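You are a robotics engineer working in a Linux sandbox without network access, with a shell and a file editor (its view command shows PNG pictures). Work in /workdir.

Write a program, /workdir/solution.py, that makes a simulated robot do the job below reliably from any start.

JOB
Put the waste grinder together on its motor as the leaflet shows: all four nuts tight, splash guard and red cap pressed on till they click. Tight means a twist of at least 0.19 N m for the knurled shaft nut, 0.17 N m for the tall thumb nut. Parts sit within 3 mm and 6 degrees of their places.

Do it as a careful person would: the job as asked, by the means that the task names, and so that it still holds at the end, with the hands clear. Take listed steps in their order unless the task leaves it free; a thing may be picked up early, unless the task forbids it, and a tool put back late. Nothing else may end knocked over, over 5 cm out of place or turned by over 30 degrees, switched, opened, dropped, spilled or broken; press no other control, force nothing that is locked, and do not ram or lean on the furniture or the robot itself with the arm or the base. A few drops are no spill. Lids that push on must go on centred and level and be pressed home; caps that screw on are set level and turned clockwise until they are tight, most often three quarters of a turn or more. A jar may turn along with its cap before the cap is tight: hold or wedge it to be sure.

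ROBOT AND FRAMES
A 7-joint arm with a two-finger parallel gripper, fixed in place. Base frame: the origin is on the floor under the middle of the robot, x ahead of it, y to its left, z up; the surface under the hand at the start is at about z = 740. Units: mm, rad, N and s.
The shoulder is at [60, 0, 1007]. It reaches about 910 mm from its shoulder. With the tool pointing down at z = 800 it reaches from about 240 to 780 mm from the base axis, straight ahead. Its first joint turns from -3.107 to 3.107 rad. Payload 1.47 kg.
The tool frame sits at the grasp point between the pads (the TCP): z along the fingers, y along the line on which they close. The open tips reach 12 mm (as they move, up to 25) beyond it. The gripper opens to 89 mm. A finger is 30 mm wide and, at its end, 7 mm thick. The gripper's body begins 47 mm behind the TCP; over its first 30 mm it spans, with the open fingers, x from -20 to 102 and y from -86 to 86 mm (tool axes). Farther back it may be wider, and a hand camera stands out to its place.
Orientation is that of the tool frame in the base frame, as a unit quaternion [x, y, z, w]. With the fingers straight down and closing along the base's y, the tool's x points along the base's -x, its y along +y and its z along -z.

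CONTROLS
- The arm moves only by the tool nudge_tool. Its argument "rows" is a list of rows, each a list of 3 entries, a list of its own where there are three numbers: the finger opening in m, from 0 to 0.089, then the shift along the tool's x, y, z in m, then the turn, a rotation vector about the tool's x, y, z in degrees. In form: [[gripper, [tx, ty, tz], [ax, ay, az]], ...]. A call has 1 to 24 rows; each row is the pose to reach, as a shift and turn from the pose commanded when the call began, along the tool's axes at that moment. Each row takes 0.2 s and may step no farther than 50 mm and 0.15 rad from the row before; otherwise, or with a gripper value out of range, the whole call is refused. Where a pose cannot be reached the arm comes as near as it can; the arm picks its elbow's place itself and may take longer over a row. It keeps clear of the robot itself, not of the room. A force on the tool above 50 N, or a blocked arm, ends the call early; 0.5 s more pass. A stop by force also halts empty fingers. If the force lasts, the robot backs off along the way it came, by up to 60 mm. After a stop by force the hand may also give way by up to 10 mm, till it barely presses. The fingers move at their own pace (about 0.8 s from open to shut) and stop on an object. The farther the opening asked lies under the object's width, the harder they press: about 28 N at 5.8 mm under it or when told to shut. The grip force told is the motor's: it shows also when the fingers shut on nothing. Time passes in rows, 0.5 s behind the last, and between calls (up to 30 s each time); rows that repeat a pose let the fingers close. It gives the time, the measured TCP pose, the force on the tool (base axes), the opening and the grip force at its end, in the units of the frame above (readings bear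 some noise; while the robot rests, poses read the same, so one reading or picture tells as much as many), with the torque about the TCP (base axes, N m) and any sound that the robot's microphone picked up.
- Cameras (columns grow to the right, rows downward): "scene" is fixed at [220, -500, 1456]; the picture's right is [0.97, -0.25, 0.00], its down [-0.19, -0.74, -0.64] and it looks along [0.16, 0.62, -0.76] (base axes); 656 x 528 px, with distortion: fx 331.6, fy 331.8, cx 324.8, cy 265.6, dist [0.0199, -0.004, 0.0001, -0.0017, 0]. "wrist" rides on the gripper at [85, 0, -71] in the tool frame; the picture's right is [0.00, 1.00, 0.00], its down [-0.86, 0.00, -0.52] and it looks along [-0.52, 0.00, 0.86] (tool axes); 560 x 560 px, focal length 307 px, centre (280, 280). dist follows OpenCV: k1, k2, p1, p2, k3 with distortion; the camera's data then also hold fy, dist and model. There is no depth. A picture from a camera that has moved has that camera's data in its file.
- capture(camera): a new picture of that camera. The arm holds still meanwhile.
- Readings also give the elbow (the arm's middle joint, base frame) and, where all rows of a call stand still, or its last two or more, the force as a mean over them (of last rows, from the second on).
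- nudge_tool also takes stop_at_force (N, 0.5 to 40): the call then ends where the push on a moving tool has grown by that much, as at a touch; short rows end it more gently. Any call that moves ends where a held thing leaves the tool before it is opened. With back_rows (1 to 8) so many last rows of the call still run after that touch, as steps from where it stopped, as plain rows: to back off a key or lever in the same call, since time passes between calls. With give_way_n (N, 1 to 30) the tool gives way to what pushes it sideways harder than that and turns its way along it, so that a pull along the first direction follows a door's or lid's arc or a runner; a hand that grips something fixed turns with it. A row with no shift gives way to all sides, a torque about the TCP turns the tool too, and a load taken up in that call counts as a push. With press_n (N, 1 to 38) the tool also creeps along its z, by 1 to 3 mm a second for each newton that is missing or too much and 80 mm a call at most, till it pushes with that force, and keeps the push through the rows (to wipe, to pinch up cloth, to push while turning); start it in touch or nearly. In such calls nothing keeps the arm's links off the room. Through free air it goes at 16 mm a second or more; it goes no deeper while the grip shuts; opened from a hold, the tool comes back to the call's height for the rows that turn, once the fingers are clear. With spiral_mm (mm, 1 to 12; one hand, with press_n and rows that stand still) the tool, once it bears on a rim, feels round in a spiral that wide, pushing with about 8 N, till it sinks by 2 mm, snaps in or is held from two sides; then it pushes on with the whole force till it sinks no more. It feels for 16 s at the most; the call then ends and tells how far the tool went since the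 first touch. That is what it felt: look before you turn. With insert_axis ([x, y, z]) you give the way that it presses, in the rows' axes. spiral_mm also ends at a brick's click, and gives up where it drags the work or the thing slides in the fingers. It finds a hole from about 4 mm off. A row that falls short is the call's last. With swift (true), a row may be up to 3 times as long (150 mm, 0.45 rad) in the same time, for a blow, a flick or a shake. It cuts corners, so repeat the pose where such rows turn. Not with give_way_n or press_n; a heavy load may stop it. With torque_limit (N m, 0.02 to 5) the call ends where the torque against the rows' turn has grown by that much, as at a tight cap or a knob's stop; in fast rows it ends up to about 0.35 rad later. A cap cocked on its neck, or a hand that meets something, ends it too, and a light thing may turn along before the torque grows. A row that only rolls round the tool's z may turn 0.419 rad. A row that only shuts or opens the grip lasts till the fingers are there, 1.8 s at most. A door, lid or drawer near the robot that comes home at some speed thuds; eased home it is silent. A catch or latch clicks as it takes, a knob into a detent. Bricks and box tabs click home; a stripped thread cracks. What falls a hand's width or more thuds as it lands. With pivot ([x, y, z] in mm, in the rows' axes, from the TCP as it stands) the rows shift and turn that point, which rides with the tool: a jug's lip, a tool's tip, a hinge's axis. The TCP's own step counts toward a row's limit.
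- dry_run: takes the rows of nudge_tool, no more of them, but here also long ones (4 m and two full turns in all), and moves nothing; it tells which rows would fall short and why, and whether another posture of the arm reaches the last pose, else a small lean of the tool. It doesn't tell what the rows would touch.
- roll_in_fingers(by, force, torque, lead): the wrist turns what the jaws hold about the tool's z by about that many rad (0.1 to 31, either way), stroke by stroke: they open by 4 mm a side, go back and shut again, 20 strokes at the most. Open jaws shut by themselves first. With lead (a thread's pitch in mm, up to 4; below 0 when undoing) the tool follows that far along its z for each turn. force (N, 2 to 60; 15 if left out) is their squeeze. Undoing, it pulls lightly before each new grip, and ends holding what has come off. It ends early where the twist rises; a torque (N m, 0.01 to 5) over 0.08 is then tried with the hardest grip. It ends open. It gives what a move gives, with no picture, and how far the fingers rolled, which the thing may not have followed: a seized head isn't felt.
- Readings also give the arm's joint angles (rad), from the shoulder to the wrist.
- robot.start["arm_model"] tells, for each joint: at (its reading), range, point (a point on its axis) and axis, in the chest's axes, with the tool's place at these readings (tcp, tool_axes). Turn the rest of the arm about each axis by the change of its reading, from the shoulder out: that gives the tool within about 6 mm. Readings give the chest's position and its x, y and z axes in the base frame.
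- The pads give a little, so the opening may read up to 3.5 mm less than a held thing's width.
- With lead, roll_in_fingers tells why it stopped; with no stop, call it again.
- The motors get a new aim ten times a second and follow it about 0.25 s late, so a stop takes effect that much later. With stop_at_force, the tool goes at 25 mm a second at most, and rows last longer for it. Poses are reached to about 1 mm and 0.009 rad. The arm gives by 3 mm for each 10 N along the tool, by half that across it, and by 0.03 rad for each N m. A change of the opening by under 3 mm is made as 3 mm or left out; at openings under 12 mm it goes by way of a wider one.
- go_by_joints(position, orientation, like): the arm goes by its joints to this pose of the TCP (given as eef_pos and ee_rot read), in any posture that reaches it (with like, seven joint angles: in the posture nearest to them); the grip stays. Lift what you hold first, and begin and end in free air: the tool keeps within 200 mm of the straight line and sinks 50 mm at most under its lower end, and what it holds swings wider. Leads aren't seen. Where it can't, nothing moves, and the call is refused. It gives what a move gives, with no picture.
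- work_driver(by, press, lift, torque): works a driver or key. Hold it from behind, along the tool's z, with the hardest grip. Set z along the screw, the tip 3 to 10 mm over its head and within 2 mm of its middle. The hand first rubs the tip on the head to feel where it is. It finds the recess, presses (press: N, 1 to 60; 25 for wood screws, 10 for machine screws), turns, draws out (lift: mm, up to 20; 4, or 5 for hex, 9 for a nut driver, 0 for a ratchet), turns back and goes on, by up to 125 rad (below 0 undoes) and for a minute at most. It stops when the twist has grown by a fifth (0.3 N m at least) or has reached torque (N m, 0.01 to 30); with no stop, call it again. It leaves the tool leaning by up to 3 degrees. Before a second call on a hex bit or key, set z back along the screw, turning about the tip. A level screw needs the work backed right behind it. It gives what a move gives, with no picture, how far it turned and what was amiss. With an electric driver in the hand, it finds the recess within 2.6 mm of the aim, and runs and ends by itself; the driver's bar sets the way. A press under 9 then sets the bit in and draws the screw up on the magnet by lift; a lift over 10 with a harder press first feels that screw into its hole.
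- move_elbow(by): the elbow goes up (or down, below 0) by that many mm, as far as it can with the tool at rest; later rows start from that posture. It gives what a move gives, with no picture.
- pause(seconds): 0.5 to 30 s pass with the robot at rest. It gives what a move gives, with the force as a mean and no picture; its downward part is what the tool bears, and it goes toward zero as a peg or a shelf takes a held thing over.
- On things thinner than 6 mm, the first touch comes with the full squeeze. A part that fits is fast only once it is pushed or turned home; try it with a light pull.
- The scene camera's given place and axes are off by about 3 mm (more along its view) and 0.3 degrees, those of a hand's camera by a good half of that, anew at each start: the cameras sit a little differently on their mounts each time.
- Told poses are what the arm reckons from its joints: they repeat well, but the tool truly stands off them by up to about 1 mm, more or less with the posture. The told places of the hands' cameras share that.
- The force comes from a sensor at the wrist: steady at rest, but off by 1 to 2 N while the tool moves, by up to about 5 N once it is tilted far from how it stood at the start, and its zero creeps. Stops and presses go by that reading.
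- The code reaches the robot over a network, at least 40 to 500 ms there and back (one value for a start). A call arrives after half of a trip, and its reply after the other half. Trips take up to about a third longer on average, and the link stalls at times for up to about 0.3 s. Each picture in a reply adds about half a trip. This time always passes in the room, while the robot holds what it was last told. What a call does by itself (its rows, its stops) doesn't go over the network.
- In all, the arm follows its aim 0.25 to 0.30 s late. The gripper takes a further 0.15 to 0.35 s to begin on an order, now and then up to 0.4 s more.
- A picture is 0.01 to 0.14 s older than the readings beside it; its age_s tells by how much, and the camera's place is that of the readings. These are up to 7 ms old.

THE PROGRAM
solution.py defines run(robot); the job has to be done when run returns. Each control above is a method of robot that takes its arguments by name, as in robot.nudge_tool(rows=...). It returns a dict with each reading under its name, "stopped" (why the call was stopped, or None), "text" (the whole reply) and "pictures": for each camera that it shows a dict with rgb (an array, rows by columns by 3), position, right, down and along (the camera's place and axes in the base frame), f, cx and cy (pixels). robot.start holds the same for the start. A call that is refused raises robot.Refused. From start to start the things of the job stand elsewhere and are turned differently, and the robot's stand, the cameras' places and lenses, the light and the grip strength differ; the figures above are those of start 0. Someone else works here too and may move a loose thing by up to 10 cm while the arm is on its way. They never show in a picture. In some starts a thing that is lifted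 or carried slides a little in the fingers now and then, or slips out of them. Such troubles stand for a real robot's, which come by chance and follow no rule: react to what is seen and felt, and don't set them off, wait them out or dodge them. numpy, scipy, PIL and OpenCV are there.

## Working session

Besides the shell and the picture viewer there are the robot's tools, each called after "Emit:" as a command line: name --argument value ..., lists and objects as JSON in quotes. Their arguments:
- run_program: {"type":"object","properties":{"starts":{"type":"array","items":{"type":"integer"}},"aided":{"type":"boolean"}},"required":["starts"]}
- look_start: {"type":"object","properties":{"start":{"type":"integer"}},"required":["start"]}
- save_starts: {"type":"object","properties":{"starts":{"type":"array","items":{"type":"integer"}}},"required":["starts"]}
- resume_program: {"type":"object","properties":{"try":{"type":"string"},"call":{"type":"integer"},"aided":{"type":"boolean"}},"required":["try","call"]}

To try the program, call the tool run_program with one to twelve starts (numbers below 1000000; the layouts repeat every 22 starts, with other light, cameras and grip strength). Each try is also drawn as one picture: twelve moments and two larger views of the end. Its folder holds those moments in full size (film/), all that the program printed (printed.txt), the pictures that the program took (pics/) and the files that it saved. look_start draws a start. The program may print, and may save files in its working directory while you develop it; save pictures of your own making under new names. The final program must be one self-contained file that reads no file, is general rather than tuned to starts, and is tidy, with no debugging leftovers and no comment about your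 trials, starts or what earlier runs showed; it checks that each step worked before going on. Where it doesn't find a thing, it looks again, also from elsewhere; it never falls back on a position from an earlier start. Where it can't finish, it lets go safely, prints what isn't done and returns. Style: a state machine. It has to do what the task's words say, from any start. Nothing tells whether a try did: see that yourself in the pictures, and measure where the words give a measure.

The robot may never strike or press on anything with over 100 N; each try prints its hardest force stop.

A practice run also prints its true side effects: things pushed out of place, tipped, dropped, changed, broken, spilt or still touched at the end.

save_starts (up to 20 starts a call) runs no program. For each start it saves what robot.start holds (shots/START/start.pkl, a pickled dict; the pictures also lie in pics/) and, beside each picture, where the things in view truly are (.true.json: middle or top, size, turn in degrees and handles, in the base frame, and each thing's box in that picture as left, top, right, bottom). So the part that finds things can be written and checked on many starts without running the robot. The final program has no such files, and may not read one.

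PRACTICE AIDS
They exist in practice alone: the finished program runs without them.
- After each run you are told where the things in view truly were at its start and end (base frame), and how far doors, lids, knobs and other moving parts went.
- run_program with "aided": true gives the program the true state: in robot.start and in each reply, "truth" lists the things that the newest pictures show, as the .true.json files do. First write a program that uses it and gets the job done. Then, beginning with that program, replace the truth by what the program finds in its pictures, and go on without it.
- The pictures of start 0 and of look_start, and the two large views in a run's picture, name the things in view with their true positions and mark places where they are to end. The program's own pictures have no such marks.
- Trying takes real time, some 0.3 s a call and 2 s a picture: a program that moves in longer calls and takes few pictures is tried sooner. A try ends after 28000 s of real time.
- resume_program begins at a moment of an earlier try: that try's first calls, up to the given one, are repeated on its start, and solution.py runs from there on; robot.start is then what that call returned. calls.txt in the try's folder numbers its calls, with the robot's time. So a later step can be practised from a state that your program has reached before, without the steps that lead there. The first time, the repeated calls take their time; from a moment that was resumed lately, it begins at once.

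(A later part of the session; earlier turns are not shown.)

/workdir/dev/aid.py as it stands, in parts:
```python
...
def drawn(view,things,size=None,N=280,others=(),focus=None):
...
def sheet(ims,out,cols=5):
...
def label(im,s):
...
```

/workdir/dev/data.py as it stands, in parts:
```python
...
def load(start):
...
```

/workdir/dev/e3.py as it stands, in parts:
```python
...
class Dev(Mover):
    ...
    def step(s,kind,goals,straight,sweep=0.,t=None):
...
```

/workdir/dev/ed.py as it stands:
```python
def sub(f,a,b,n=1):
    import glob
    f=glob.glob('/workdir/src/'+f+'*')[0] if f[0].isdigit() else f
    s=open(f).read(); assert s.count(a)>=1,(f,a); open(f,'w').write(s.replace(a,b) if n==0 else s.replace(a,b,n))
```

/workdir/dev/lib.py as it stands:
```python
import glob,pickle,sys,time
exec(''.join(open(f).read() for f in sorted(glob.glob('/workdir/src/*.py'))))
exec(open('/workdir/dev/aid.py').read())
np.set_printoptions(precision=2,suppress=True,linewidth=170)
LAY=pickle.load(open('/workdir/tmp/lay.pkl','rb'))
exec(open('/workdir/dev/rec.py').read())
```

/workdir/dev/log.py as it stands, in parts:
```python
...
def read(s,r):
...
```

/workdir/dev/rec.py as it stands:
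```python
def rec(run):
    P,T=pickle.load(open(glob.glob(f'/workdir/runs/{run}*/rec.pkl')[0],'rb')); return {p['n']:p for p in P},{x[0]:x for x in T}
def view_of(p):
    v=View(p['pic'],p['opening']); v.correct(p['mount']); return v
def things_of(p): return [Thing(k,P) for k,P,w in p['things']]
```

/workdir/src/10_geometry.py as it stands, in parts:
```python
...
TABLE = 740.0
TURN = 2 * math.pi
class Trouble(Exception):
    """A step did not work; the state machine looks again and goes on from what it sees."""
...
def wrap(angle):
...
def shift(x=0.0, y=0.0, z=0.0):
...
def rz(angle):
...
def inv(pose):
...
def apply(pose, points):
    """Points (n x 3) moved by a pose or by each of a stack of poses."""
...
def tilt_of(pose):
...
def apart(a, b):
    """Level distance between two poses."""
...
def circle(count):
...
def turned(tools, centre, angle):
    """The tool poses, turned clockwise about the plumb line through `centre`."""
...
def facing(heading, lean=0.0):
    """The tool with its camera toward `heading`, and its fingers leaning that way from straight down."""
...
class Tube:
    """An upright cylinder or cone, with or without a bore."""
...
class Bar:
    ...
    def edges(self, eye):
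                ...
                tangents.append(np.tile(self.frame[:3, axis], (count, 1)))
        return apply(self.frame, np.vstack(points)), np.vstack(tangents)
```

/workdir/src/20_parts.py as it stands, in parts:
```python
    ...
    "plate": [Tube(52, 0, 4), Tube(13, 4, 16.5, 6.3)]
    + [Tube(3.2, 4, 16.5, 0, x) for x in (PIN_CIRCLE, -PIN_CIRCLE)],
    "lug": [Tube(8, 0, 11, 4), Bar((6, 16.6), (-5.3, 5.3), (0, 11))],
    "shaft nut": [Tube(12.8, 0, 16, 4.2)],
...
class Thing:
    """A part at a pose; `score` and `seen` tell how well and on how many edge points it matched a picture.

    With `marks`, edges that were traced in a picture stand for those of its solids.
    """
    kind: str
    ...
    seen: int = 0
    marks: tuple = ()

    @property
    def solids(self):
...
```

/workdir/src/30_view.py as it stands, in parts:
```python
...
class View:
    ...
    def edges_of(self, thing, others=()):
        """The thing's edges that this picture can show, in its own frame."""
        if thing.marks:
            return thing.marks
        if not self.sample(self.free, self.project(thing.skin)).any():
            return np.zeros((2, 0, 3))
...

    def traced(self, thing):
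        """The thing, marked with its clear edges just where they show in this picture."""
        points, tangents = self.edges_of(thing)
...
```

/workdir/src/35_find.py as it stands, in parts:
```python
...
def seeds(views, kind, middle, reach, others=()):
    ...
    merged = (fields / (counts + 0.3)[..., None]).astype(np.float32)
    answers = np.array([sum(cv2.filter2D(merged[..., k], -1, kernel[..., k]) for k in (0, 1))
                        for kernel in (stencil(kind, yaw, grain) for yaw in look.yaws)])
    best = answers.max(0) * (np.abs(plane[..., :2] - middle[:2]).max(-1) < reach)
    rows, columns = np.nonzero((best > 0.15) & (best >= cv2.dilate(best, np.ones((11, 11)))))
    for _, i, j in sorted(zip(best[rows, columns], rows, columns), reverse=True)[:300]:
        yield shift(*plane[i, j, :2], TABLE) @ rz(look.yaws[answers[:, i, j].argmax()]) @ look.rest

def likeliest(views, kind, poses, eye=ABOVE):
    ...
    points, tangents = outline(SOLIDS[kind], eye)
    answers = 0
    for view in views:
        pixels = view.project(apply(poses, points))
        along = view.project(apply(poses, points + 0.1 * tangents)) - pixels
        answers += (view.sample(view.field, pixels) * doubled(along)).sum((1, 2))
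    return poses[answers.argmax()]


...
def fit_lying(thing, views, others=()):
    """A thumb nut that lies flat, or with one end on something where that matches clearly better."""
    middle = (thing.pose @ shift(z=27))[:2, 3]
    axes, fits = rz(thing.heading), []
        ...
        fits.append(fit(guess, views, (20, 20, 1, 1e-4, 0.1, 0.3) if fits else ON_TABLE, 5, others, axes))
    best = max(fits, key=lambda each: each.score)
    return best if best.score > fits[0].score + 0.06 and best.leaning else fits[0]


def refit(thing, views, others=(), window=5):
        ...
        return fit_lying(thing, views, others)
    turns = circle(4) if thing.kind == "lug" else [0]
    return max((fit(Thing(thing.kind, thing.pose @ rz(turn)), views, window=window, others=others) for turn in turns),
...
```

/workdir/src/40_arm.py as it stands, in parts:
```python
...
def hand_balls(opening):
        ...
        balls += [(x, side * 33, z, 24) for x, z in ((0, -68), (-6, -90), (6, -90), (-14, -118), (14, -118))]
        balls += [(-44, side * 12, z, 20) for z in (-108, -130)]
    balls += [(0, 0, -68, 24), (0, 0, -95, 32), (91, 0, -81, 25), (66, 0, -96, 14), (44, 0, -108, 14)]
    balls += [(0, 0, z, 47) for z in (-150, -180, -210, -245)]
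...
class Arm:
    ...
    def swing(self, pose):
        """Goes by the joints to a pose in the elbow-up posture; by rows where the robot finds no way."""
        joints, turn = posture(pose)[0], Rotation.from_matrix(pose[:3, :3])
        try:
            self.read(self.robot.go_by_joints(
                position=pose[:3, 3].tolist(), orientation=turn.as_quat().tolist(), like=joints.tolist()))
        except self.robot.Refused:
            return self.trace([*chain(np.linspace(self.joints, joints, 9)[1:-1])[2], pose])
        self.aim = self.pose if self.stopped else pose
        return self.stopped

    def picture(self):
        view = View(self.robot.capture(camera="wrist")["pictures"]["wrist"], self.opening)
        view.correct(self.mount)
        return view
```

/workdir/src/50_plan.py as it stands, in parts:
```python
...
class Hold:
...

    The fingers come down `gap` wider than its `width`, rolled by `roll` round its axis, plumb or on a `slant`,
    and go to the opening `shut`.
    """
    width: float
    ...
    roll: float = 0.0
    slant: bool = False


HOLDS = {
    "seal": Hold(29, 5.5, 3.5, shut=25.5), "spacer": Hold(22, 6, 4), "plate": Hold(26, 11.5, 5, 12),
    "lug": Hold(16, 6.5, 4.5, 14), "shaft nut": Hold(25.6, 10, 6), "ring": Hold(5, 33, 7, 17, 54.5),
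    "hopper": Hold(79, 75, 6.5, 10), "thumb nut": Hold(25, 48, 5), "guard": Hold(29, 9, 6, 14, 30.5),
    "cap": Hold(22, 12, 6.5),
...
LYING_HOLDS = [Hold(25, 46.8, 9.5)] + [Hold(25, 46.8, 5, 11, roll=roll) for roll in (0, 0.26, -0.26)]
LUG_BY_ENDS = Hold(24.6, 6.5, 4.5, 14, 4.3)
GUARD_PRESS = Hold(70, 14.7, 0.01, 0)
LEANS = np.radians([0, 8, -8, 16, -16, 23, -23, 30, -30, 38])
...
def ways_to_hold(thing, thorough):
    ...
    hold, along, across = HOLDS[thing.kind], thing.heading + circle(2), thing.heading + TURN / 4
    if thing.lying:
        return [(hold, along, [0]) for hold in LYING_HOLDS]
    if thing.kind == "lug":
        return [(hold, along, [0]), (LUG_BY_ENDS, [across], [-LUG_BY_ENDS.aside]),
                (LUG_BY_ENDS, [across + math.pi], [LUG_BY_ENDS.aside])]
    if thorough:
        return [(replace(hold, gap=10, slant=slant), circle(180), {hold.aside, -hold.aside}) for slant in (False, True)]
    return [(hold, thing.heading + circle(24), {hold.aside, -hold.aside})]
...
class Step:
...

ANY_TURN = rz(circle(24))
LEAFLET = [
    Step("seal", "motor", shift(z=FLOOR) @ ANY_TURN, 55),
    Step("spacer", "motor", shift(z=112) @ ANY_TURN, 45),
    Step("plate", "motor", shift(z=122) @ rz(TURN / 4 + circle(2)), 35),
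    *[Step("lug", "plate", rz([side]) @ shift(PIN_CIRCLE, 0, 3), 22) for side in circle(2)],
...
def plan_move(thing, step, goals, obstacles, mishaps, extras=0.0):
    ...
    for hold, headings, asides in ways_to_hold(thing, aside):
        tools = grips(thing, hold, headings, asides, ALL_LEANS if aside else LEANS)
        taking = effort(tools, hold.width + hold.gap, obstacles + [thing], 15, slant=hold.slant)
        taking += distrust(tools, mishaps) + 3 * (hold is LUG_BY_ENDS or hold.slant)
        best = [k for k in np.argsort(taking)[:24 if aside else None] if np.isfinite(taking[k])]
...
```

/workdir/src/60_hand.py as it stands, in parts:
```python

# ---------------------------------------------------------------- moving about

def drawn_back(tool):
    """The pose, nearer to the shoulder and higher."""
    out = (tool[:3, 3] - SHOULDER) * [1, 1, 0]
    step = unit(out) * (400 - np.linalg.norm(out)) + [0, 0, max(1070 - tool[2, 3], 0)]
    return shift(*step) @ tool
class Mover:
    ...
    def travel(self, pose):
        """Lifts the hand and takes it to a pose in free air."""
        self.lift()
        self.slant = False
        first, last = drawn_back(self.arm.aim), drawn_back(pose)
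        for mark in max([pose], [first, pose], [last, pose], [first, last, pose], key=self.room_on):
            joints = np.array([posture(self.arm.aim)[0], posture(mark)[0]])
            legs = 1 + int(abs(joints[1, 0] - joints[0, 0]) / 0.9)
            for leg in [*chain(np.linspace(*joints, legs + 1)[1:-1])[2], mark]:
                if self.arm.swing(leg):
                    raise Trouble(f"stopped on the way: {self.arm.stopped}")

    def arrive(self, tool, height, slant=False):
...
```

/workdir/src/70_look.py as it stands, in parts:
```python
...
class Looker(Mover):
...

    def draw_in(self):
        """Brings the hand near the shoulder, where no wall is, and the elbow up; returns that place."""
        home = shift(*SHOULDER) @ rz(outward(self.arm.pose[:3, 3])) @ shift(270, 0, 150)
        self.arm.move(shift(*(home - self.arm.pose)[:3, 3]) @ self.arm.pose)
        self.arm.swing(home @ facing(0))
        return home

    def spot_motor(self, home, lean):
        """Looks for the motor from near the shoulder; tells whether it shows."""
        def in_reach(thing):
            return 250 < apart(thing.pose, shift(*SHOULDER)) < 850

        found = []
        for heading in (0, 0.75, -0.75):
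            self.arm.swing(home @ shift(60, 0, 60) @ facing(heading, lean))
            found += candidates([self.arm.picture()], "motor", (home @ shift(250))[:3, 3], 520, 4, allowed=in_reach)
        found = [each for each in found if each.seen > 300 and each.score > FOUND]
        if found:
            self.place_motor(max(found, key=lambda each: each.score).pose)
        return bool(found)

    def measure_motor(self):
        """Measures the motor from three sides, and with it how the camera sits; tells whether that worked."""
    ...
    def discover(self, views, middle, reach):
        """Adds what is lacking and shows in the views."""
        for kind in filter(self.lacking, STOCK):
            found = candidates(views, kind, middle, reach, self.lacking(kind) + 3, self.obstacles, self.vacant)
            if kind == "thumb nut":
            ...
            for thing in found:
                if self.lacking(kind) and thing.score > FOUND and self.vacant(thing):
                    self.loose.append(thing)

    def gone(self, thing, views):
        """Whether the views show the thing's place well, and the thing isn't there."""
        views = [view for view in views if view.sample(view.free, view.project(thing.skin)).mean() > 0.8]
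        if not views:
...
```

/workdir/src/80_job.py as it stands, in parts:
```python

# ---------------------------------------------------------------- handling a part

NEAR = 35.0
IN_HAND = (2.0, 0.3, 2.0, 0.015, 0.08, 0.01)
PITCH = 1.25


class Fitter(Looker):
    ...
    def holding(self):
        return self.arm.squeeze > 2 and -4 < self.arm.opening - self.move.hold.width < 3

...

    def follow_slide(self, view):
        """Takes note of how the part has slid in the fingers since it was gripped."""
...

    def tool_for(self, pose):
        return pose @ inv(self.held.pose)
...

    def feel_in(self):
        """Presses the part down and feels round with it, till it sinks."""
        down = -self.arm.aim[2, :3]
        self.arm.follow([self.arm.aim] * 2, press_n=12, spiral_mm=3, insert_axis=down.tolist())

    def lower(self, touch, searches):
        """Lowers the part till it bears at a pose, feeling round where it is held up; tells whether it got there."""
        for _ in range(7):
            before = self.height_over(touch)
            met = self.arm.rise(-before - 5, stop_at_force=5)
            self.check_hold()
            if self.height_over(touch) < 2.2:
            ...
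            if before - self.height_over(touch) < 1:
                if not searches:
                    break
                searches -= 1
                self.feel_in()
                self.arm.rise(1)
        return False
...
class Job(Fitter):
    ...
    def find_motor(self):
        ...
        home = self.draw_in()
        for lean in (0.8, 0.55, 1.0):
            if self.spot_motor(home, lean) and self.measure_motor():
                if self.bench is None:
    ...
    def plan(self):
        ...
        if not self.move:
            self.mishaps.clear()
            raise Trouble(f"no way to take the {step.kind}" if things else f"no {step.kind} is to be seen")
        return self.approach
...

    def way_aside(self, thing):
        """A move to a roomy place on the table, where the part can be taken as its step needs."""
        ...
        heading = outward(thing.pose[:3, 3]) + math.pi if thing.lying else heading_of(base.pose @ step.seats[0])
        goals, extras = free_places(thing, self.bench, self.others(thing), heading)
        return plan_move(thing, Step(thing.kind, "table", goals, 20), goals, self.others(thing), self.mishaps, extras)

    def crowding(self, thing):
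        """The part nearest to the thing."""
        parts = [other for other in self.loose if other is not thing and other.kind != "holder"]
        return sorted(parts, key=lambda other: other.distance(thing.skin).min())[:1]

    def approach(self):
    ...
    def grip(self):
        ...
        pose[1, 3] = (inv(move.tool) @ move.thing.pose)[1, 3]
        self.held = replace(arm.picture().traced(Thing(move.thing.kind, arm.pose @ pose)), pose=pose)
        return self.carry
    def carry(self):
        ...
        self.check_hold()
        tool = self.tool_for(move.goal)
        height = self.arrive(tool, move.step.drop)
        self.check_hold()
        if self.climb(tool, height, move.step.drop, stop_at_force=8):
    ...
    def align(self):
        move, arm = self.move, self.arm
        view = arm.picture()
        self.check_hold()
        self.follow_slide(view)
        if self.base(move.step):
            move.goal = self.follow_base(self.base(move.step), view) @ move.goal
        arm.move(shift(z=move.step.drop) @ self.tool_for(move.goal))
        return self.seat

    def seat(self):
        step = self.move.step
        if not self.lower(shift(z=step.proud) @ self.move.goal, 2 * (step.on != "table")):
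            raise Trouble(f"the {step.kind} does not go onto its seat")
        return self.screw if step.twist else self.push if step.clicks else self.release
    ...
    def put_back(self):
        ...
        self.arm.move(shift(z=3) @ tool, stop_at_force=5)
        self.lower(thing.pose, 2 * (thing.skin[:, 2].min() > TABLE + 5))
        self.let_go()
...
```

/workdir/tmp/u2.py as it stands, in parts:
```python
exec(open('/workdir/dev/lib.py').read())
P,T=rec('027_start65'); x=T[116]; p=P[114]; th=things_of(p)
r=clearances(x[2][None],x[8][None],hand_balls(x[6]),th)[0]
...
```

View /workdir/tmp/a.png

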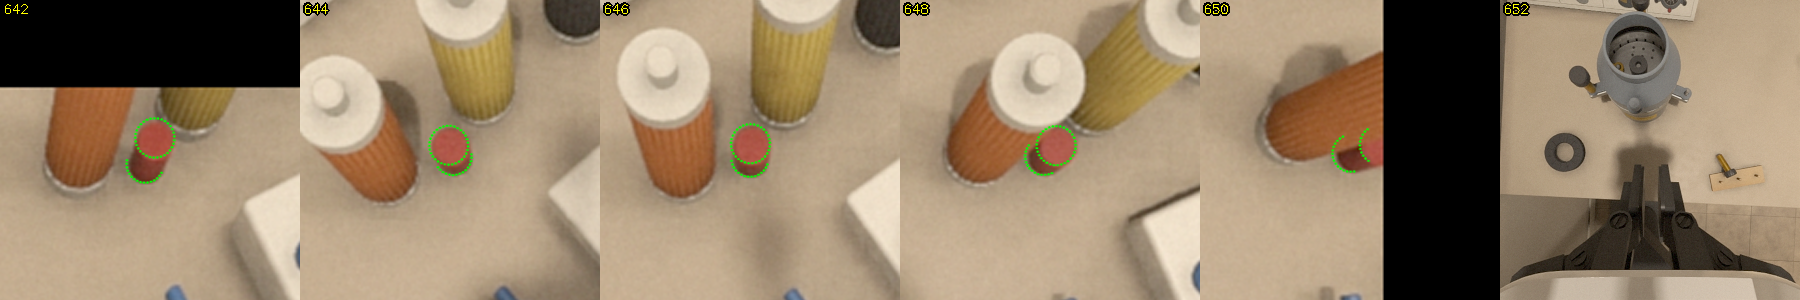

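```bash
cd /workdir && cp -r src tmp/src_027
python3 - <<'E'
exec(open('dev/ed.py').read())
# holes
sub('10','''        return apply(self.frame, np.vstack(points)), np.vstack(tangents)
''','''        return apply(self.frame, np.vstack(points)), np.vstack(tangents)


class Dots:
    """Round marks on a level face; they show in pictures and are in nothing's way."""

    def __init__(self, radius, xs, ys, z):
        self.radius, self.spots = radius, np.array([(x, y, z) for x in xs for y in ys], float)
        self.middle, self.size = self.spots.mean(0), 0.0

    def distance(self, points):
        return np.full(points.shape[:-1], np.inf)

    def edges(self, eye):
        out = rz(circle(8))[:, :3, 0]
        tangents = np.tile(np.cross([0, 0, 1], out), (len(self.spots), 1))
        return (self.spots[:, None] + self.radius * out).reshape(-1, 3), tangents
''')
sub('20','''    + [Tube(3.2, 4, 16.5, 0, x) for x in (PIN_CIRCLE, -PIN_CIRCLE)],''','''    + [Tube(3.2, 4, 16.5, 0, x) for x in (PIN_CIRCLE, -PIN_CIRCLE)]
    + [Dots(2.2, (-16, 0, 16), ys, 4) for ys in ((28, 40), (-28, -40))],''')
# no traced marks
sub('20','''    """A part at a pose; `score` and `seen` tell how well and on how many edge points it matched a picture.

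    With `marks`, edges that were traced in a picture stand for those of its solids.
    """''','''    """A part at a pose; `score` and `seen` tell how well and on how many edge points it matched a picture."""''')
sub('20','''    marks: tuple = ()
''','')
sub('30','''        if thing.marks:
            return thing.marks
''','')
s=open('src/30_view.py').read(); a=s.index('\n    def traced'); b=s.index('\n\n# ------',a); open('src/30_view.py','w').write(s[:a]+s[b:])
s=open('src/80_job.py').read(); a=s.index('    def follow_slide'); b=s.index('    def tool_for'); open('src/80_job.py','w').write(s[:a]+s[b:])
sub('80','IN_HAND = (2.0, 0.3, 2.0, 0.015, 0.08, 0.01)\n','')
sub('80','''        self.held = replace(arm.picture().traced(Thing(move.thing.kind, arm.pose @ pose)), pose=pose)''','''        self.held = Thing(move.thing.kind, pose)''')
sub('80','''        view = arm.picture()
        self.check_hold()
        self.follow_slide(view)
        if self.base(move.step):
            move.goal = self.follow_base(self.base(move.step), view) @ move.goal
        arm.move(shift(z=move.step.drop) @ self.tool_for(move.goal))
''','''        if self.base(move.step):
            move.goal = self.follow_base(self.base(move.step), arm.picture()) @ move.goal
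        arm.move(shift(z=move.step.drop) @ self.tool_for(move.goal))
        self.check_hold()
''')
# memory
sub('35','''    answers = 0
    for view in views:
        pixels = view.project(apply(poses, points))
        along = view.project(apply(poses, points + 0.1 * tangents)) - pixels
        answers += (view.sample(view.field, pixels) * doubled(along)).sum((1, 2))
    return poses[answers.argmax()]
''','''    answers = np.zeros(len(poses))
    for first in range(0, len(poses), 500):
        some = slice(first, first + 500)
        starts, ends = apply(poses[some], points), apply(poses[some], points + 0.1 * tangents)
        for view in views:
            pixels = view.project(starts)
            answers[some] += (view.sample(view.field, pixels) * doubled(view.project(ends) - pixels)).sum((1, 2))
    return poses[answers.argmax()]
''')
sub('35','''    answers = np.array([sum(cv2.filter2D(merged[..., k], -1, kernel[..., k]) for k in (0, 1))
                        for kernel in (stencil(kind, yaw, grain) for yaw in look.yaws)])
    best = answers.max(0) * (np.abs(plane[..., :2] - middle[:2]).max(-1) < reach)
''','''    best, yaws = np.zeros((2, len(steps), len(steps)), np.float32)
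    for yaw in look.yaws:
        kernel = stencil(kind, yaw, grain)
        answer = sum(cv2.filter2D(merged[..., k], -1, kernel[..., k]) for k in (0, 1))
        best, yaws = np.maximum(best, answer), np.where(answer > best, yaw, yaws)
    best *= np.abs(plane[..., :2] - middle[:2]).max(-1) < reach
''')
sub('35','rz(look.yaws[answers[:, i, j].argmax()])','rz(yaws[i, j])')
# lying nuts
sub('35','''    """A thumb nut that lies flat, or with one end on something where that matches clearly better."""
    middle''','''    """A thumb nut that lies flat, or with one end on another thing."""
    def merit(nut):
        gap = min([other.distance(nut.skin).min() for other in others], default=FAR)
        return nut.score - 0.2 * (gap < -3) - (nut is not fits[0]) * (0.06 if gap < 3 and nut.leaning else 1)

    middle''')
sub('35','''    best = max(fits, key=lambda each: each.score)
    return best if best.score > fits[0].score + 0.06 and best.leaning else fits[0]
''','''    return max(fits, key=merit)
''')
sub('35','default=FAR','default=np.inf')
sub('35','''    turns = circle(4) if thing.kind == "lug" else [0]''','''    turns = {"lug": circle(4), "plate": circle(4)[:2]}.get(thing.kind, [0])''')
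E
cat tmp/t11.py; cat dev/data.py
```

```text
exec(open('/workdir/dev/lib.py').read()); exec(open('/workdir/dev/data.py').read())
COUNT={'lug':2,'thumb nut':3}
def mid(t): return (t.pose@shift(z=26.8))[:3,3] if t.kind=='thumb nut' else t.bounds[0]
ims=[]
for s in map(int,sys.argv[2:]):
    V,M,T,x=load(s); V=V[6:]; t0=time.time()
    leaf=find_leaflet(V,M); known=[Thing('motor',M),leaf]; o=[]
    def allowed(t):
        c=t.bounds[0]; x,y,_=apply(inv(M),c[None])[0]
        return -262<x<320 and -385<y<330 and all((k.kind!=t.kind or np.hypot(*(c-k.bounds[0])[:2])>14) and (k.distance(c[None])[0]>0 or k.kind=='thumb nut') for k in known)
    for kind in list(LOOKS)[1:]:
        n=COUNT.get(kind,1)
        C=candidates(V,kind,(M@shift(30,-30))[:3,3],440,n+3,known,allowed); A=[];R=[]
        for c in C:
            if allowed(c):
                if len(A)<n: A.append(c); known.append(c)
                else: R.append(c)
        def err(c): return min([np.hypot(*(mid(c)-mid(t))[:2]) for t in T if t.kind==kind] or [0])
        bad=len(A)<n or any(err(c)>2.7 for c in A)
        if bad or kind in('lug','thumb nut') or R and R[0].score>.36: o.append(kind[:3]+('!!' if bad else '')+':'+','.join('%d'%(c.score*100)+('(%d)'%err(c) if bad else '')+('t%d'%math.degrees(tilt_of(c.pose)) if c.lying and abs(tilt_of(c.pose)-1.43)>.02 else '') for c in A)+'/'+','.join('%d'%(c.score*100) for c in R[:1]))
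        for c in [c for c in A if err(c)>2.7 or c.score<.5]+[c for c in R[:1] if c.score>.45]:
            v=min(V,key=lambda v:np.linalg.norm(v.project(mid(c))-[280,230])); ims.append(label(drawn(v,[c],size=40,N=200),f'{s} {kind} {c.score:.2f} {c in A}'))
    print(s,*o,'%.0fs'%(time.time()-t0),flush=True)
    pickle.dump(known,open(f'tmp/world{s}.pkl','wb'))
pickle.dump(ims,open(sys.argv[1],'wb'))
GAUGE=pickle.load(open('/workdir/tmp/gauge.pkl','rb'))
def load(start):
    f=(glob.glob(f'/workdir/runs/022_start{start}/survey.pkl')+glob.glob(f'/workdir/runs/021_start{start}/survey.pkl'))[0]
    pics,mount,motor,s0,s1=pickle.load(open(f,'rb'))
    V=[View(p,o) for p,o,t in pics]
    for v in V: v.correct(GAUGE[start][1])
    T=[x for x in map(from_truth,LAY[start%22]) if x]
    return V,GAUGE[start][0],T,(s0,s1,mount)
```

```bash
cd /workdir && tmp/lg.sh 027_start65 160 200 | cut -c1-150; python3 - <<'E'
exec(open('/workdir/dev/lib.py').read())
P,T=rec('027_start65')
for n in range(165,195):
    if n in T and T[n][4][2]>3 and T[n][2][2,3]<800:
        x=T[n]; p=P[max(k for k in P if k<n)]; print(n,x[2][:3,3].round(),x[4],x[5],'tool F',x[2][:3,:3].T@x[4],'M',x[2][:3,:3].T@x[5],x[6])
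        b=hand_balls(x[6]); 
        for t in things_of(p):
            d=t.distance(apply(x[2],b[:,:3]))-b[:,3]; k=d.argmin()
            if d[k]<12:
                pts=np.vstack([apply(t.pose,s.edges(s.middle)[0]) for s in t.solids]); L=apply(inv(x[2]),pts); j=np.linalg.norm(L-b[k,:3],axis=1).argmin()
                print('  ',t.kind,'%.1f'%d[k],b[k],'nearest pt in tool',L[j].round())
E
```

```text
 166 plan == lug -> table cost -3.1 lean -7 j7 -2.2 e 
 166 approach 0.63/80 off 1.1 ERR[-0.5 -0.0 -0.5] yaw1.0
 171 grip open 25.2 sq 27.5 52 ERR[-0.4 0.1 -0.5] yaw1.0 
 178 align hand 0.91 1.4 [-0.9 0.4 1. 0.1 -0.5 0 ] ERR[-0.3 -0.6 -0.5] tilt1 yaw1.3 
 180 seat n1 over -0.3 dxy [-0.8 0.2] F [0.4 0 0.5] 
 183 check 0.66/80 [-1.2 0.3 -1.9] ERR[-0.6 -1.2 -0.5] yaw1.4 
 184 plan == lug -> plate cost 9.1 lean 0 j7 -0.6 
 184 approach 0.74/69 off 0.6 ERR[-0.1 -0.1 -0.5] yaw0.4
 190 grip open 16.0 sq 28.2 37 ERR[-0.8 -0.1 -0.5] yaw0.4 
 197 align hand 0.92 2.4 [-1.6 0 1.7 0.1 -0.2 0.4] ERR[-0.2 1.1 0.3] yaw0.4 | base 0.55/181 [0.5 0.3 -0.2] ERR[0.4 0.2 0.2] yaw1.2 
 199 seat n1 over -0.6 dxy [-0.5 1. ] F [0.1 -0.2 2.1] 
```

```bash
cd /workdir && python3 - <<'E'
exec(open('/workdir/dev/lib.py').read())
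P,T=rec('027_start65')
for n in range(125,166):
    if n in T and T[n][4][2]>3 and T[n][2][2,3]<800:
        x=T[n]; p=P[max(k for k in P if k<n)]; print(n,x[2][:3,3].round(),x[4],x[5],'tool F',x[2][:3,:3].T@x[4],'M',x[2][:3,:3].T@x[5],x[6])
        b=hand_balls(x[6]); 
        for t in things_of(p):
            d=t.distance(apply(x[2],b[:,:3]))-b[:,3]; k=d.argmin()
            if d[k]<12:
                pts=np.vstack([apply(t.pose,s.edges(s.middle)[0]) for s in t.solids]); L=apply(inv(x[2]),pts); j=np.linalg.norm(L-b[k,:3],axis=1).argmin()
                print('  ',t.kind,'%.1f'%d[k],b[k],'nearest pt in tool',L[j].round())
E
tmp/lg.sh 027_start65 108 166 | cut -c1-150
```

```text
 108 check 0.75/52 [-0.3 -0.6 -0.8] ERR[-1.0 -0.2 0.5] yaw1.4 
 109 plan == lug -> table cost -1.8 lean -2 j7 -2.9 e 
 109 approach 0.68/82 off 1.4 ERR[-0.5 0.8 -0.5] yaw1.6
 115 grip TROUBLE ('the fingers met something by the lug') open 38.8 sq 0.0 F [-0.5 -0.4 5.4]
 117 survey hop71 rin59 gua68 hol70 thu68 thu66 thu66 cap71 sha75 lug74 lack [] 
 136 plan == lug -> table cost 10.3 lean -4 j7 -3.0 e 
 136 approach 0.65/81 off 0.4 ERR[-0.6 0.7 -0.5] yaw2.3
 141 grip open 25.2 sq 28.0 49 ERR[-0.7 -0.1 -0.5] yaw2.3 
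 > 145 row 7: the held thing left the tool; 
 145 carry TROUBLE ('stopped while lifting: row 7: the held thing left the tool; ') open 0.0 sq 22.3 F [0.1 -0.2 0.7]
 147 survey hop71 rin59 gua68 hol70 thu66 thu66 cap71 sha75 thu69 lug67 lack [] (8s)
 166 plan == lug -> table cost -3.1 lean -7 j7 -2.2 e 
 166 approach 0.63/80 off 1.1 ERR[-0.5 -0.0 -0.5] yaw1.0
```

```bash
cd /workdir && python3 - <<'E'
exec(open('/workdir/dev/lib.py').read())
P,T=rec('027_start65')
for n in range(113,118):
    if n in T:
        x=T[n]; p=P[max(k for k in P if k<n)]; print(n,x[2][:3,3].round(),'tool F',x[2][:3,:3].T@x[4],'M',x[2][:3,:3].T@x[5],x[6])
        b=hand_balls(x[6]); 
        for t in things_of(p):
            d=t.distance(apply(x[2],b[:,:3]))-b[:,3]; k=d.argmin()
            if d[k]<12 and x[4][2]>3:
                pts=np.vstack([apply(t.pose,s.edges(s.middle)[0]) for s in t.solids]); L=apply(inv(x[2]),pts); j=np.linalg.norm(L-b[k,:3],axis=1).argmin()
                print('  ',t.kind,'%.1f'%d[k],b[k],'nearest pt in tool',L[j].round())
E
```

```text
113 [434. 115. 803.] tool F [-0.41 -0.13 -0.49] M [-0.02  0.04 -0.01] 38.8
115 [434. 116. 783.] tool F [-0.28 -0.24 -0.49] M [-0.04  0.05 -0.01] 38.8
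116 [436. 116. 771.] tool F [ 0.3  -0.3  -5.42] M [-0.08 -0.28 -0.02] 38.8
   lug 6.2 [  0.   -19.4   20.31   0.  ] nearest pt in tool [  1. -13.  20.]
   motor 7.5 [ -44.   12. -108.   20.] nearest pt in tool [-53.  12. -82.]
   plate 5.1 [ -44.   12. -108.   20.] nearest pt in tool [-64.  12. -92.]
117 [434. 116. 944.] tool F [-0.12  0.08 -0.3 ] M [ 0.01  0.02 -0.  ] 38.8
```

```bash
cd /workdir && python3 - <<'E'
exec(open('dev/ed.py').read())
sub('40','''        balls += [(-44, side * 12, z, 20) for z in (-108, -130)]
''','''        balls += [(-44, side * 12, z, 20) for z in (-108, -130)] + [(-56, side * y, -100, 10) for y in (8, 22)]
''')
sub('40','''        """Goes by the joints to a pose in the elbow-up posture; by rows where the robot finds no way."""
        joints, turn = posture(pose)[0], Rotation.from_matrix(pose[:3, :3])
        try:
            self.read(self.robot.go_by_joints(
                position=pose[:3, 3].tolist(), orientation=turn.as_quat().tolist(), like=joints.tolist()))
        except self.robot.Refused:
            return self.trace([*chain(np.linspace(self.joints, joints, 9)[1:-1])[2], pose])
        self.aim = self.pose if self.stopped else pose
        return self.stopped
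''','''        """Goes by the joints to a pose in the elbow-up posture; by rows where the robot finds no way."""
        joints, turn = posture(pose)[0], Rotation.from_matrix(pose[:3, :3])
        try:
            self.read(self.robot.go_by_joints(
                position=pose[:3, 3].tolist(), orientation=turn.as_quat().tolist(), like=joints.tolist()))
        except self.robot.Refused:
            for mark in [*chain(np.linspace(self.joints, joints, 7)[1:-1])[2], pose]:
                if self.move(mark) or self.raise_elbow():
                    break
        self.aim = self.pose if self.stopped else pose
        if self.stopped:
            raise Trouble(f"stopped on the way: {self.stopped}")

    def raise_elbow(self):
        """Rows let the elbow wander off to a side, where the forearm could meet things."""
        if abs(self.joints[2]) > 0.2:
            self.read(self.robot.move_elbow(by=300))
        return self.stopped
''')
# holds
sub('50','''    The fingers come down `gap` wider than its `width`, rolled by `roll` round its axis, plumb or on a `slant`,
    and go to the opening `shut`.
    """''','''    The fingers come down `gap` wider than its `width`, rolled by `roll` round its axis, plumb or on a `slant`,
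    and go to the opening `shut`. It stays true in them if they lean by `lean` at most; it may be `play` narrower.
    """''')
sub('50','''    slant: bool = False

''','''    slant: bool = False
    lean: float = 1.0
    play: float = 4.0

''')
sub('50','"ring": Hold(5, 33, 7, 17, 54.5),\n    "hopper"','"ring": Hold(5, 39, 13, 17, 54.5, lean=0.15),\n    "hopper"')
sub('50','''LUG_BY_ENDS = Hold(24.6, 6.5, 4.5, 14, 4.3)
''','''BY_SHANK = Hold(14, 24, 4.5)
LUG_BY_ENDS = Hold(24.6, 6.5, 4.5, 14, 4.3)
LUG_ANYHOW = Hold(26, 6.5, 4.5, 16, play=14)
''')
sub('50','''    if thing.lying:
        return [(hold, along, [0]) for hold in LYING_HOLDS]
    if thing.kind == "lug":
        return [(hold, along, [0]), (LUG_BY_ENDS, [across], [-LUG_BY_ENDS.aside]),
                (LUG_BY_ENDS, [across + math.pi], [LUG_BY_ENDS.aside])]
''','''    if thing.lying:
        return [(hold, along, [0]) for hold in LYING_HOLDS + [BY_SHANK] * thorough]
    if thing.kind == "lug":
        ways = [(hold, along, [0]), (LUG_BY_ENDS, [across], [-LUG_BY_ENDS.aside]),
                (LUG_BY_ENDS, [across + math.pi], [LUG_BY_ENDS.aside])]
        return ways + [(LUG_ANYHOW, circle(36), [-3, 0, 3])] * thorough
''')
sub('50','''    slant: bool = False
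    lean: float = 1.0
    play: float = 4.0
''','''    slant: bool = False
    lean: float = 1.0
    play: float = 4.0
    cost: float = 0.0
''')
sub('50','BY_SHANK = Hold(14, 24, 4.5)','BY_SHANK = Hold(14, 24, 4.5, cost=4)')
sub('50','Hold(24.6, 6.5, 4.5, 14, 4.3)','Hold(24.6, 6.5, 4.5, 14, 4.3, cost=3)')
sub('50','play=14)','play=14, cost=10)')
sub('50','replace(hold, gap=10, slant=slant), circle(180), {hold.aside, -hold.aside}) for slant in (False, True)]','replace(hold, gap=10, slant=slant, cost=3 * slant), circle(180), {hold.aside, -hold.aside})\n                for slant in (False, True)]')
sub('50','ALL_LEANS if aside else LEANS)','ALL_LEANS if aside else LEANS[np.abs(LEANS) < hold.lean])')
sub('50',' + 3 * (hold is LUG_BY_ENDS or hold.slant)',' + hold.cost')
sub('50','''    Step("plate", "motor", shift(z=122) @ rz(TURN / 4 + circle(2)), 35),''','''    Step("plate", "motor", shift(z=122) @ rz(TURN / 4 + PLATE_LEAD + circle(2)), 35),''')
sub('50','''ANY_TURN = rz(circle(24))
''','''ANY_TURN = rz(circle(24))
PLATE_LEAD = 0.05  # The shaft nut takes the plate along a little as it gets tight.
''')
# mover
sub('60','''                if self.arm.swing(leg):
                    raise Trouble(f"stopped on the way: {self.arm.stopped}")
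''','''                self.arm.swing(leg)
''')
s=open('src/60_hand.py').read()
s+='''
    def low_way(self, height, end):
        """The level way toward a pose at a height over the hand, as far as there is room on it and above it."""
        balls, start = self.balls(), raised(self.arm.aim, height, self.slant)
        way = chain(np.linspace(*posture(np.array([start, end]))[0], WAY_MARKS))[2]
        lows = (apply(way, balls[:, :3])[..., 2] - balls[:, 3]).min(1)
        way = shift(z=lows[0] - lows) @ way
        above = raised(way[:, None], RISES)
        joints, _, good = posture(above)
        good &= clearances(above, joints, balls, self.obstacles).min(-1) > 12
        return way[:np.argmin(np.r_[good.all(1) & posture(way)[2], False])]

    def convey(self, tool, height):
        """Like `arrive`, but keeps the held part low over the table for as much of the way as it can."""
        if self.carried().skin[:, 2].min() < TABLE + 20:
            ways = {low: self.low_way(low, raised(tool, height)) for low in (30, 50, 70)}
            low = max(ways, key=lambda low: len(ways[low]) - low / 25 + 9 * (len(ways[low]) == WAY_MARKS))
            if len(ways[low]) > 2:
                if self.climb(self.arm.aim, 0, low):
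                    raise Trouble(f"stopped while lifting: {self.arm.stopped}")
                self.slant = False
                for mark in ways[low][:0:-4][::-1]:
                    self.arm.swing(mark)
                if len(ways[low]) == WAY_MARKS:
                    return max(self.arm.aim[2, 3] - tool[2, 3], height)
        return self.arrive(tool, height)
'''
s=s.replace('''moving about

''','''moving about

WAY_MARKS = 17


''',1)
open('src/60_hand.py','w').write(s)
# look
s=open('src/70_look.py').read(); a=s.index('    def draw_in'); b=s.index('    def measure_motor')
s=s[:a]+'''    def draw_in(self):
        """Brings the hand over the robot's foot, where no wall is; returns that place."""
        home = shift(*SHOULDER) @ rz(outward(self.arm.pose[:3, 3])) @ shift(180, 0, 230)
        self.arm.move(shift(*(home - self.arm.pose)[:3, 3]) @ self.arm.pose)
        return home

    def spot_motor(self, home):
        """Looks outward for the motor; tells whether it shows."""
        def in_reach(thing):
            return 250 < apart(thing.pose, shift(*SHOULDER)) < 850

        found = []
        for heading in (2.85, 2.2, -2.2, -2.85):
            self.arm.swing(home @ facing(heading))
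            found += candidates([self.arm.picture()], "motor", (home @ shift(300))[:3, 3], 520, 4, allowed=in_reach)
        found = [each for each in found if each.seen > 300 and each.score > FOUND]
        if found:
            self.place_motor(max(found, key=lambda each: each.score).pose)
        return bool(found)

'''+s[b:]
open('src/70_look.py','w').write(s)
sub('70','''                if self.lacking(kind) and thing.score > FOUND and self.vacant(thing):
                    self.loose.append(thing)
''','''                if self.lacking(kind) and thing.score > FOUND and self.vacant(thing):
                    self.loose.append(thing)
        for thing in self.loose:
            if thing.lying and thing not in known:
                thing.pose = refit(thing, views, self.others(thing)).pose
''')
sub('70','''        """Adds what is lacking and shows in the views."""
''','''        """Adds what is lacking and shows in the views."""
        known = list(self.loose)
''')
sub('80','''        for lean in (0.8, 0.55, 1.0):
            if self.spot_motor(home, lean) and self.measure_motor():''','''        for turn in (0, 0.5, -0.5):
            if self.spot_motor(turned(home, SHOULDER, turn)) and self.measure_motor():''')
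sub('80','''        return self.arm.squeeze > 2 and -4 < self.arm.opening - self.move.hold.width < 3''','''        return self.arm.squeeze > 2 and -self.move.hold.play < self.arm.opening - self.move.hold.width < 3''')
sub('80','''        for _ in range(7):
            before = self.height_over(touch)
            met = self.arm.rise(-before - 5, stop_at_force=5)
''','''        rest = self.arm.force[2]
        for _ in range(7):
            before = self.height_over(touch)
            met = self.arm.rise(-before - 5, stop_at_force=5) or self.arm.force[2] > rest + 2
''')
sub('80','''        self.lift()
        self.check_hold()
        tool = self.tool_for(move.goal)
        height = self.arrive(tool, move.step.drop)
''','''        tool = self.tool_for(move.goal)
        height = self.convey(tool, move.step.drop)
''')
sub('80','''        if not self.lower(shift(z=step.proud) @ self.move.goal, 2 * (step.on != "table")):
''','''        if step.on == "table":
            self.lower(self.move.goal, [])
        elif not self.lower(shift(z=step.proud) @ self.move.goal, SPIRALS):
''')
sub('80','''    def feel_in(self):''','''    def feel_in(self, width):''')
sub('80','spiral_mm=3','spiral_mm=width')
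sub('80','''                if not searches:
                    break
                searches -= 1
                self.feel_in()
''','''                if not spirals:
                    break
                self.feel_in(spirals[0])
                spirals = spirals[1:]
''')
sub('80','def lower(self, touch, searches)','def lower(self, touch, spirals)')
sub('80','self.lower(thing.pose, 2 * (thing.skin[:, 2].min() > TABLE + 5))','self.lower(thing.pose, SPIRALS if thing.skin[:, 2].min() > TABLE + 5 else [])')
sub('80','PITCH = 1.25\n','SPIRALS = [3, 5]\nPITCH = 1.25\n')
sub('80','''            self.mishaps.clear()
''','''            self.loose, self.mishaps = [thing for thing in self.loose if thing not in things], []
''')
sub('80','''    def way_aside(self, thing):''','''    def way_aside(self, thing, without=None):''')
sub('80','''        goals, extras = free_places(thing, self.bench, self.others(thing), heading)
        return plan_move(thing, Step(thing.kind, "table", goals, 20), goals, self.others(thing), self.mishaps, extras)
''','''        others = [other for other in self.others(thing) if other is not without]
        goals, extras = free_places(thing, self.bench, others, heading)
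        return plan_move(thing, Step(thing.kind, "table", goals, 20), goals, others, self.mishaps, extras)
''')
sub('80','''        """The part nearest to the thing."""
        parts = [other for other in self.loose if other is not thing and other.kind != "holder"]
        return sorted(parts, key=lambda other: other.distance(thing.skin).min())[:1]
''','''        """The parts but for which the thing could be taken, or else those right beside it."""
        gaps = {other: other.distance(thing.skin).min() for other in self.loose
                if other is not thing and other.kind != "holder"}
        return ([other for other in gaps if gaps[other] < 80 and self.way_aside(thing, other)]
                or [other for other in gaps if gaps[other] < 25])
''')
E
cat > tmp/v2.py <<'E'
# offline: discover on recorded surveys, then the whole plan chain with the real Job
exec(open('/workdir/dev/lib.py').read()); exec(open('/workdir/dev/data.py').read())
import os,resource
class FakeArm:
    opening=30; aim=pose=np.eye(4)
def mid(t): return (t.pose@shift(z=26.8))[:3,3] if t.kind=='thumb nut' else t.bounds[0]
def job_for(s,redo):
    j=Job.__new__(Job); j.arm=FakeArm(); j.held=j.move=None; j.slant=False; j.todo=list(LEAFLET); j.tries=0; j.mishaps=[]; j.surveyed=True
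    f=f'tmp/job{s}.pkl'
    if redo or not os.path.exists(f):
        V,M,T,x=load(s); V=V[6:]; j.bench=M; j.built=[Thing('motor',M)]; j.loose=[]; leaf=find_leaflet(V,M); j.room=[Thing('room',M),leaf,Thing('easel',leaf.pose)]
        j.discover(V,(M@shift(30,-30))[:3,3],440); o=[]
        for c in j.loose:
            C=[t for t in T if t.kind==c.kind]
            if not C: continue
            t=min(C,key=lambda t:np.linalg.norm(mid(c)-mid(t))); e=np.linalg.norm(mid(c)-mid(t)); dy=math.degrees(wrap(2*(c.heading-t.heading))/2)
            if e>3.2 or c.score<.5 or c.kind=='plate' and abs(dy)>3 or c.lying and (c.leaning or t.leaning): o.append('%s%d(e%.0f y%.0f t%.0f/%.0f)'%(c.kind[:3],c.score*100,e,dy,math.degrees(tilt_of(c.pose)),math.degrees(tilt_of(t.pose))))
        print(s%22,'SEE',*o,[k for k in STOCK if j.lacking(k)],'%dMB'%(resource.getrusage(0).ru_maxrss/1024),flush=True)
        pickle.dump((j.bench,j.built,j.loose,j.room),open(f,'wb'))
    j.bench,j.built,j.loose,j.room=pickle.load(open(f,'rb')); return j
if __name__=='__main__':
  for s in map(int,sys.argv[2:]):
    t0=time.time(); j=job_for(s,sys.argv[1]=='redo'); out=[]
    while j.todo:
        try: nx=j.plan()
        except Trouble as e: out.append('!!'+str(e)); j.todo.pop(0); continue
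        if nx.__name__!='approach': out.append('!!'+nx.__name__); break
        m=j.move; j.loose.remove(m.thing); j.arm.aim=j.arm.pose=m.tool; j.arm.opening=m.hold.width; j.slant=m.hold.slant; j.held=Thing(m.thing.kind,inv(m.tool)@m.thing.pose)
        ways={low:j.low_way(low,raised(j.tool_for(m.goal),m.step.drop)) for low in (30,50,70)}
        low=max(ways,key=lambda low: len(ways[low]) - low / 25 + 9 * (len(ways[low]) == WAY_MARKS)); w=ways[low]
        lean=math.degrees(math.asin(m.tool[2,0]))
        out.append('%s%s%s%s%s:%d@%d'%(m.thing.kind[:3],'>'+m.step.on[0].upper() if m.step.on in('table','holder') else '',{4:'k',3:'e',10:'A'}.get(m.hold.cost,''),'/%d'%lean if abs(lean)>10 else '','$%d'%m.cost if m.cost>12 else '',len(w),low//10))
        j.held=None; part=Thing(m.thing.kind,m.goal)
        if m.step is j.todo[0]: j.built.append(part); j.todo.pop(0); j.tries=0
        else: j.loose.append(part)
    print(s%22,*out,'%.0fs'%(time.time()-t0),flush=True)
E
(OMP_NUM_THREADS=1 timeout 560 python3 tmp/v2.py redo 35 37 25 26 > tmp/o1.txt 2>&1 &  OMP_NUM_THREADS=1 timeout 560 python3 tmp/v2.py redo 23 28 27 33 > tmp/o2.txt 2>&1; wait); cat tmp/o1.txt tmp/o2.txt
```

```text
13 SEE thu73(e1 y2 t71/71) [] 308MB
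13 thu>T:5@7 sea:4@7 spa:5@7 pla:5@3 lug:3@3 lug/-15:4@7 sha:9@3 rin:8@7 hop:5@3 thu>H:4@3 thu:12@7 thu>H:17@5 thu:9@5 thu>H:17@5 thu:12@3 gua:2@3 cap:3@3 67s
15 SEE thu75(e2 y-3 t96/96) thu49(e2 y34 t82/82) [] 419MB
15 thu>T:8@5 sea:5@7 spa:10@5 pla:8@5 lug>T:17@3 lug:5@5 lug>Te:17@5 lug:10@5 sha:8@7 rin:8@3 hop:5@3 thu>H/23:2@3 thu:8@7 thu>H:17@5 thu:7@5 thu>Tk:1@3 thu>H/23:2@3 thu:11@7 gua:8@3 cap/-23:10@3 95s
3 SEE thu55(e4 y66 t82/82) ['thumb nut'] 461MB
3 sea:7@7 spa:8@7 pla:5@3 lug:9@3 lug:5@3 sha:6@7 rin:7@7 hop:7@3 thu>H/23:17@5 thu:12@7 thu>H:1@3 thu:9@5 !!no thumb nut is to be seen gua:5@3 cap:1@3 57s
4 SEE thu44(e9 y6 t82/109) lug47(e4 y-5 t0/0) [] 461MB
4 sea:7@3 spa:5@7 pla:3@3 lug:2@3 lug:2@3 sha:7@7 rin:9@7 hop:7@3 thu>H/22:1@3 thu:9@5 thu>H:17@5 thu:5@3 thu>T/-44:1@3 thu>H:17@5 thu:10@7 gua:5@3 cap:1@3 64s
1 SEE thu53(e3 y82 t82/82) [] 308MB
1 sea:8@7 spa>Te/45:2@7 spa:8@7 pla:3@5 lug:8@7 lug:8@7 sha:3@7 rin>T/20:10@7 rin:4@3 hop:4@3 thu>H/23:17@5 thu/16:8@7 thu>H/-16:17@5 thu:6@5 thu>H/-15$15:17@5 thu:11@7 gua:6@3 cap:2@7 59s
6 SEE [] 432MB
6 sea:2@3 spa:6@7 pla:7@3 lug:8@7 lug:12@5 sha:7@7 rin:9@7 hop:4@3 thu>H:2@3 thu:12@7 thu>H:17@5 thu:8@3 thu>H/28:0@3 thu:11@7 gua:5@3 cap:3@3 57s
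5 SEE [] 432MB
5 sea:2@3 spa:10@7 pla:6@3 lug:6@3 lug:4@7 sha/16:11@5 rin>T/38:17@3 rin:4@3 hop:4@3 thu>H/22:17@3 thu/16:10@7 thu>H:2@3 thu:7@5 thu>H/-23:17@5 thu:11@7 gua:4@3 cap:1@5 65s
11 SEE [] 433MB
11 sea:3@3 spa:3@5 pla:6@5 lug:10@5 lug:8@7 sha:2@3 rin:8@7 hop/37:3@3 thu>H/23:17@3 thu/16:6@3 thu>H/22:17@5 thu:5@3 thu>H/-22:17@5 thu:12@7 gua:6@3 cap:4@3 58s
```

```bash
cd /workdir && python3 - <<'E'
exec(open('dev/ed.py').read())
sub('35','(0.06 if gap < 3 and nut.leaning else 1)','(0.06 + 0.08 * (gap > 3) + (not nut.leaning))')
E
cat > tmp/v3.py <<'E'
import sys; A=sys.argv[1:]; __name__='x'
exec(open('/workdir/tmp/v2.py').read())
ims=[]
for s in map(int,A):
    j=job_for(s,True); V,M,T,x=load(s); V=V[6:]
    for c in j.loose:
        if c.kind=='thumb nut':
            v=min(V,key=lambda v:np.linalg.norm(v.project(mid(c))-[280,230])); ims.append(label(drawn(v,[c],size=45,N=260),f'{s%22} {c.score:.2f} t{math.degrees(tilt_of(c.pose)):.0f}'))
pickle.dump(ims,open(f'tmp/ims{A[0]}.pkl','wb'))
E
(OMP_NUM_THREADS=1 python3 tmp/v3.py 37 25 & OMP_NUM_THREADS=1 python3 tmp/v3.py 26 23; wait); python3 - <<'E'
exec(open('/workdir/dev/lib.py').read())
sheet(pickle.load(open('tmp/ims37.pkl','rb'))+pickle.load(open('tmp/ims26.pkl','rb')),'tmp/a.png',6)
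E
```

```text
4 SEE thu44(e9 y6 t82/109) lug47(e4 y-5 t0/0) [] 306MB
15 SEE thu75(e2 y-3 t96/96) thu49(e2 y34 t82/82) [] 306MBTraceback (most recent call last):
  File "/workdir/tmp/v3.py", line 5, in <module>
    j=job_for(s,True); V,M,T,x=load(s); V=V[6:]
  File "<string>", line 19, in job_for
_pickle.PicklingError: Can't pickle <class 'x.Thing'>: import of module 'x' failed
Traceback (most recent call last):
  File "/workdir/tmp/v3.py", line 5, in <module>
    j=job_for(s,True); V,M,T,x=load(s); V=V[6:]
  File "<string>", line 19, in job_for
_pickle.PicklingError: Can't pickle <class 'x.Thing'>: import of module 'x' failed
Traceback (most recent call last):
  File "<stdin>", line 2, in <module>
FileNotFoundError: [Errno 2] No such file or directory: 'tmp/ims37.pkl'
```

View /workdir/tmp/a.png

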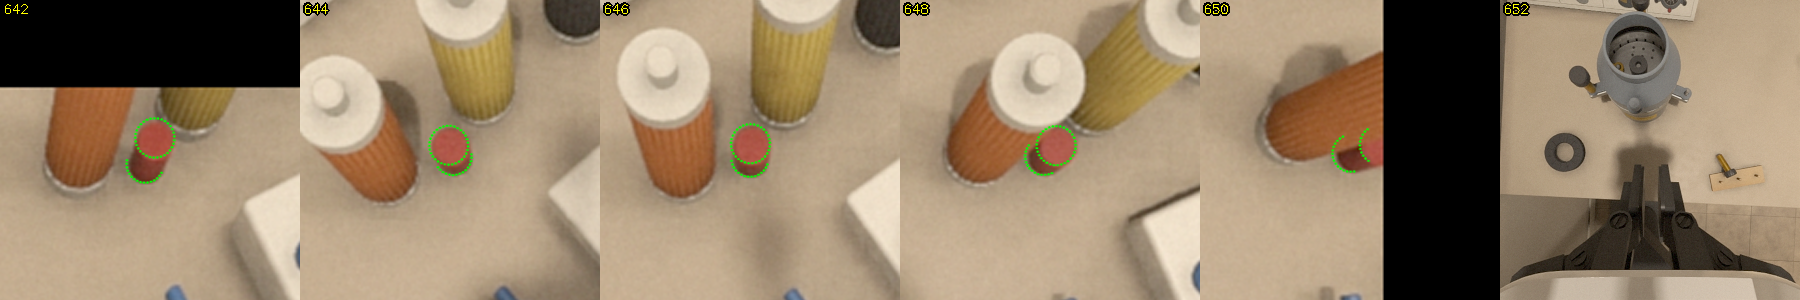

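```bash
cd /workdir && sed -i "s/if __name__=='__main__':/if 'A' not in globals():/" tmp/v2.py && sed -i "s/; __name__='x'//" tmp/v3.py && (OMP_NUM_THREADS=1 python3 tmp/v3.py 37 25 & OMP_NUM_THREADS=1 python3 tmp/v3.py 26 23; wait); python3 - <<'E'
exec(open('/workdir/dev/lib.py').read())
sheet(pickle.load(open('tmp/ims37.pkl','rb'))+pickle.load(open('tmp/ims26.pkl','rb')),'tmp/a.png',6)
E
```

```text
4 SEE thu44(e9 y6 t82/109) lug47(e4 y-5 t0/0) [] 307MB
15 SEE thu75(e2 y-3 t96/96) thu49(e2 y34 t82/82) [] 307MB
1 SEE thu53(e3 y82 t82/82) [] 353MB
3 SEE thu55(e4 y66 t82/82) ['thumb nut'] 355MB
```

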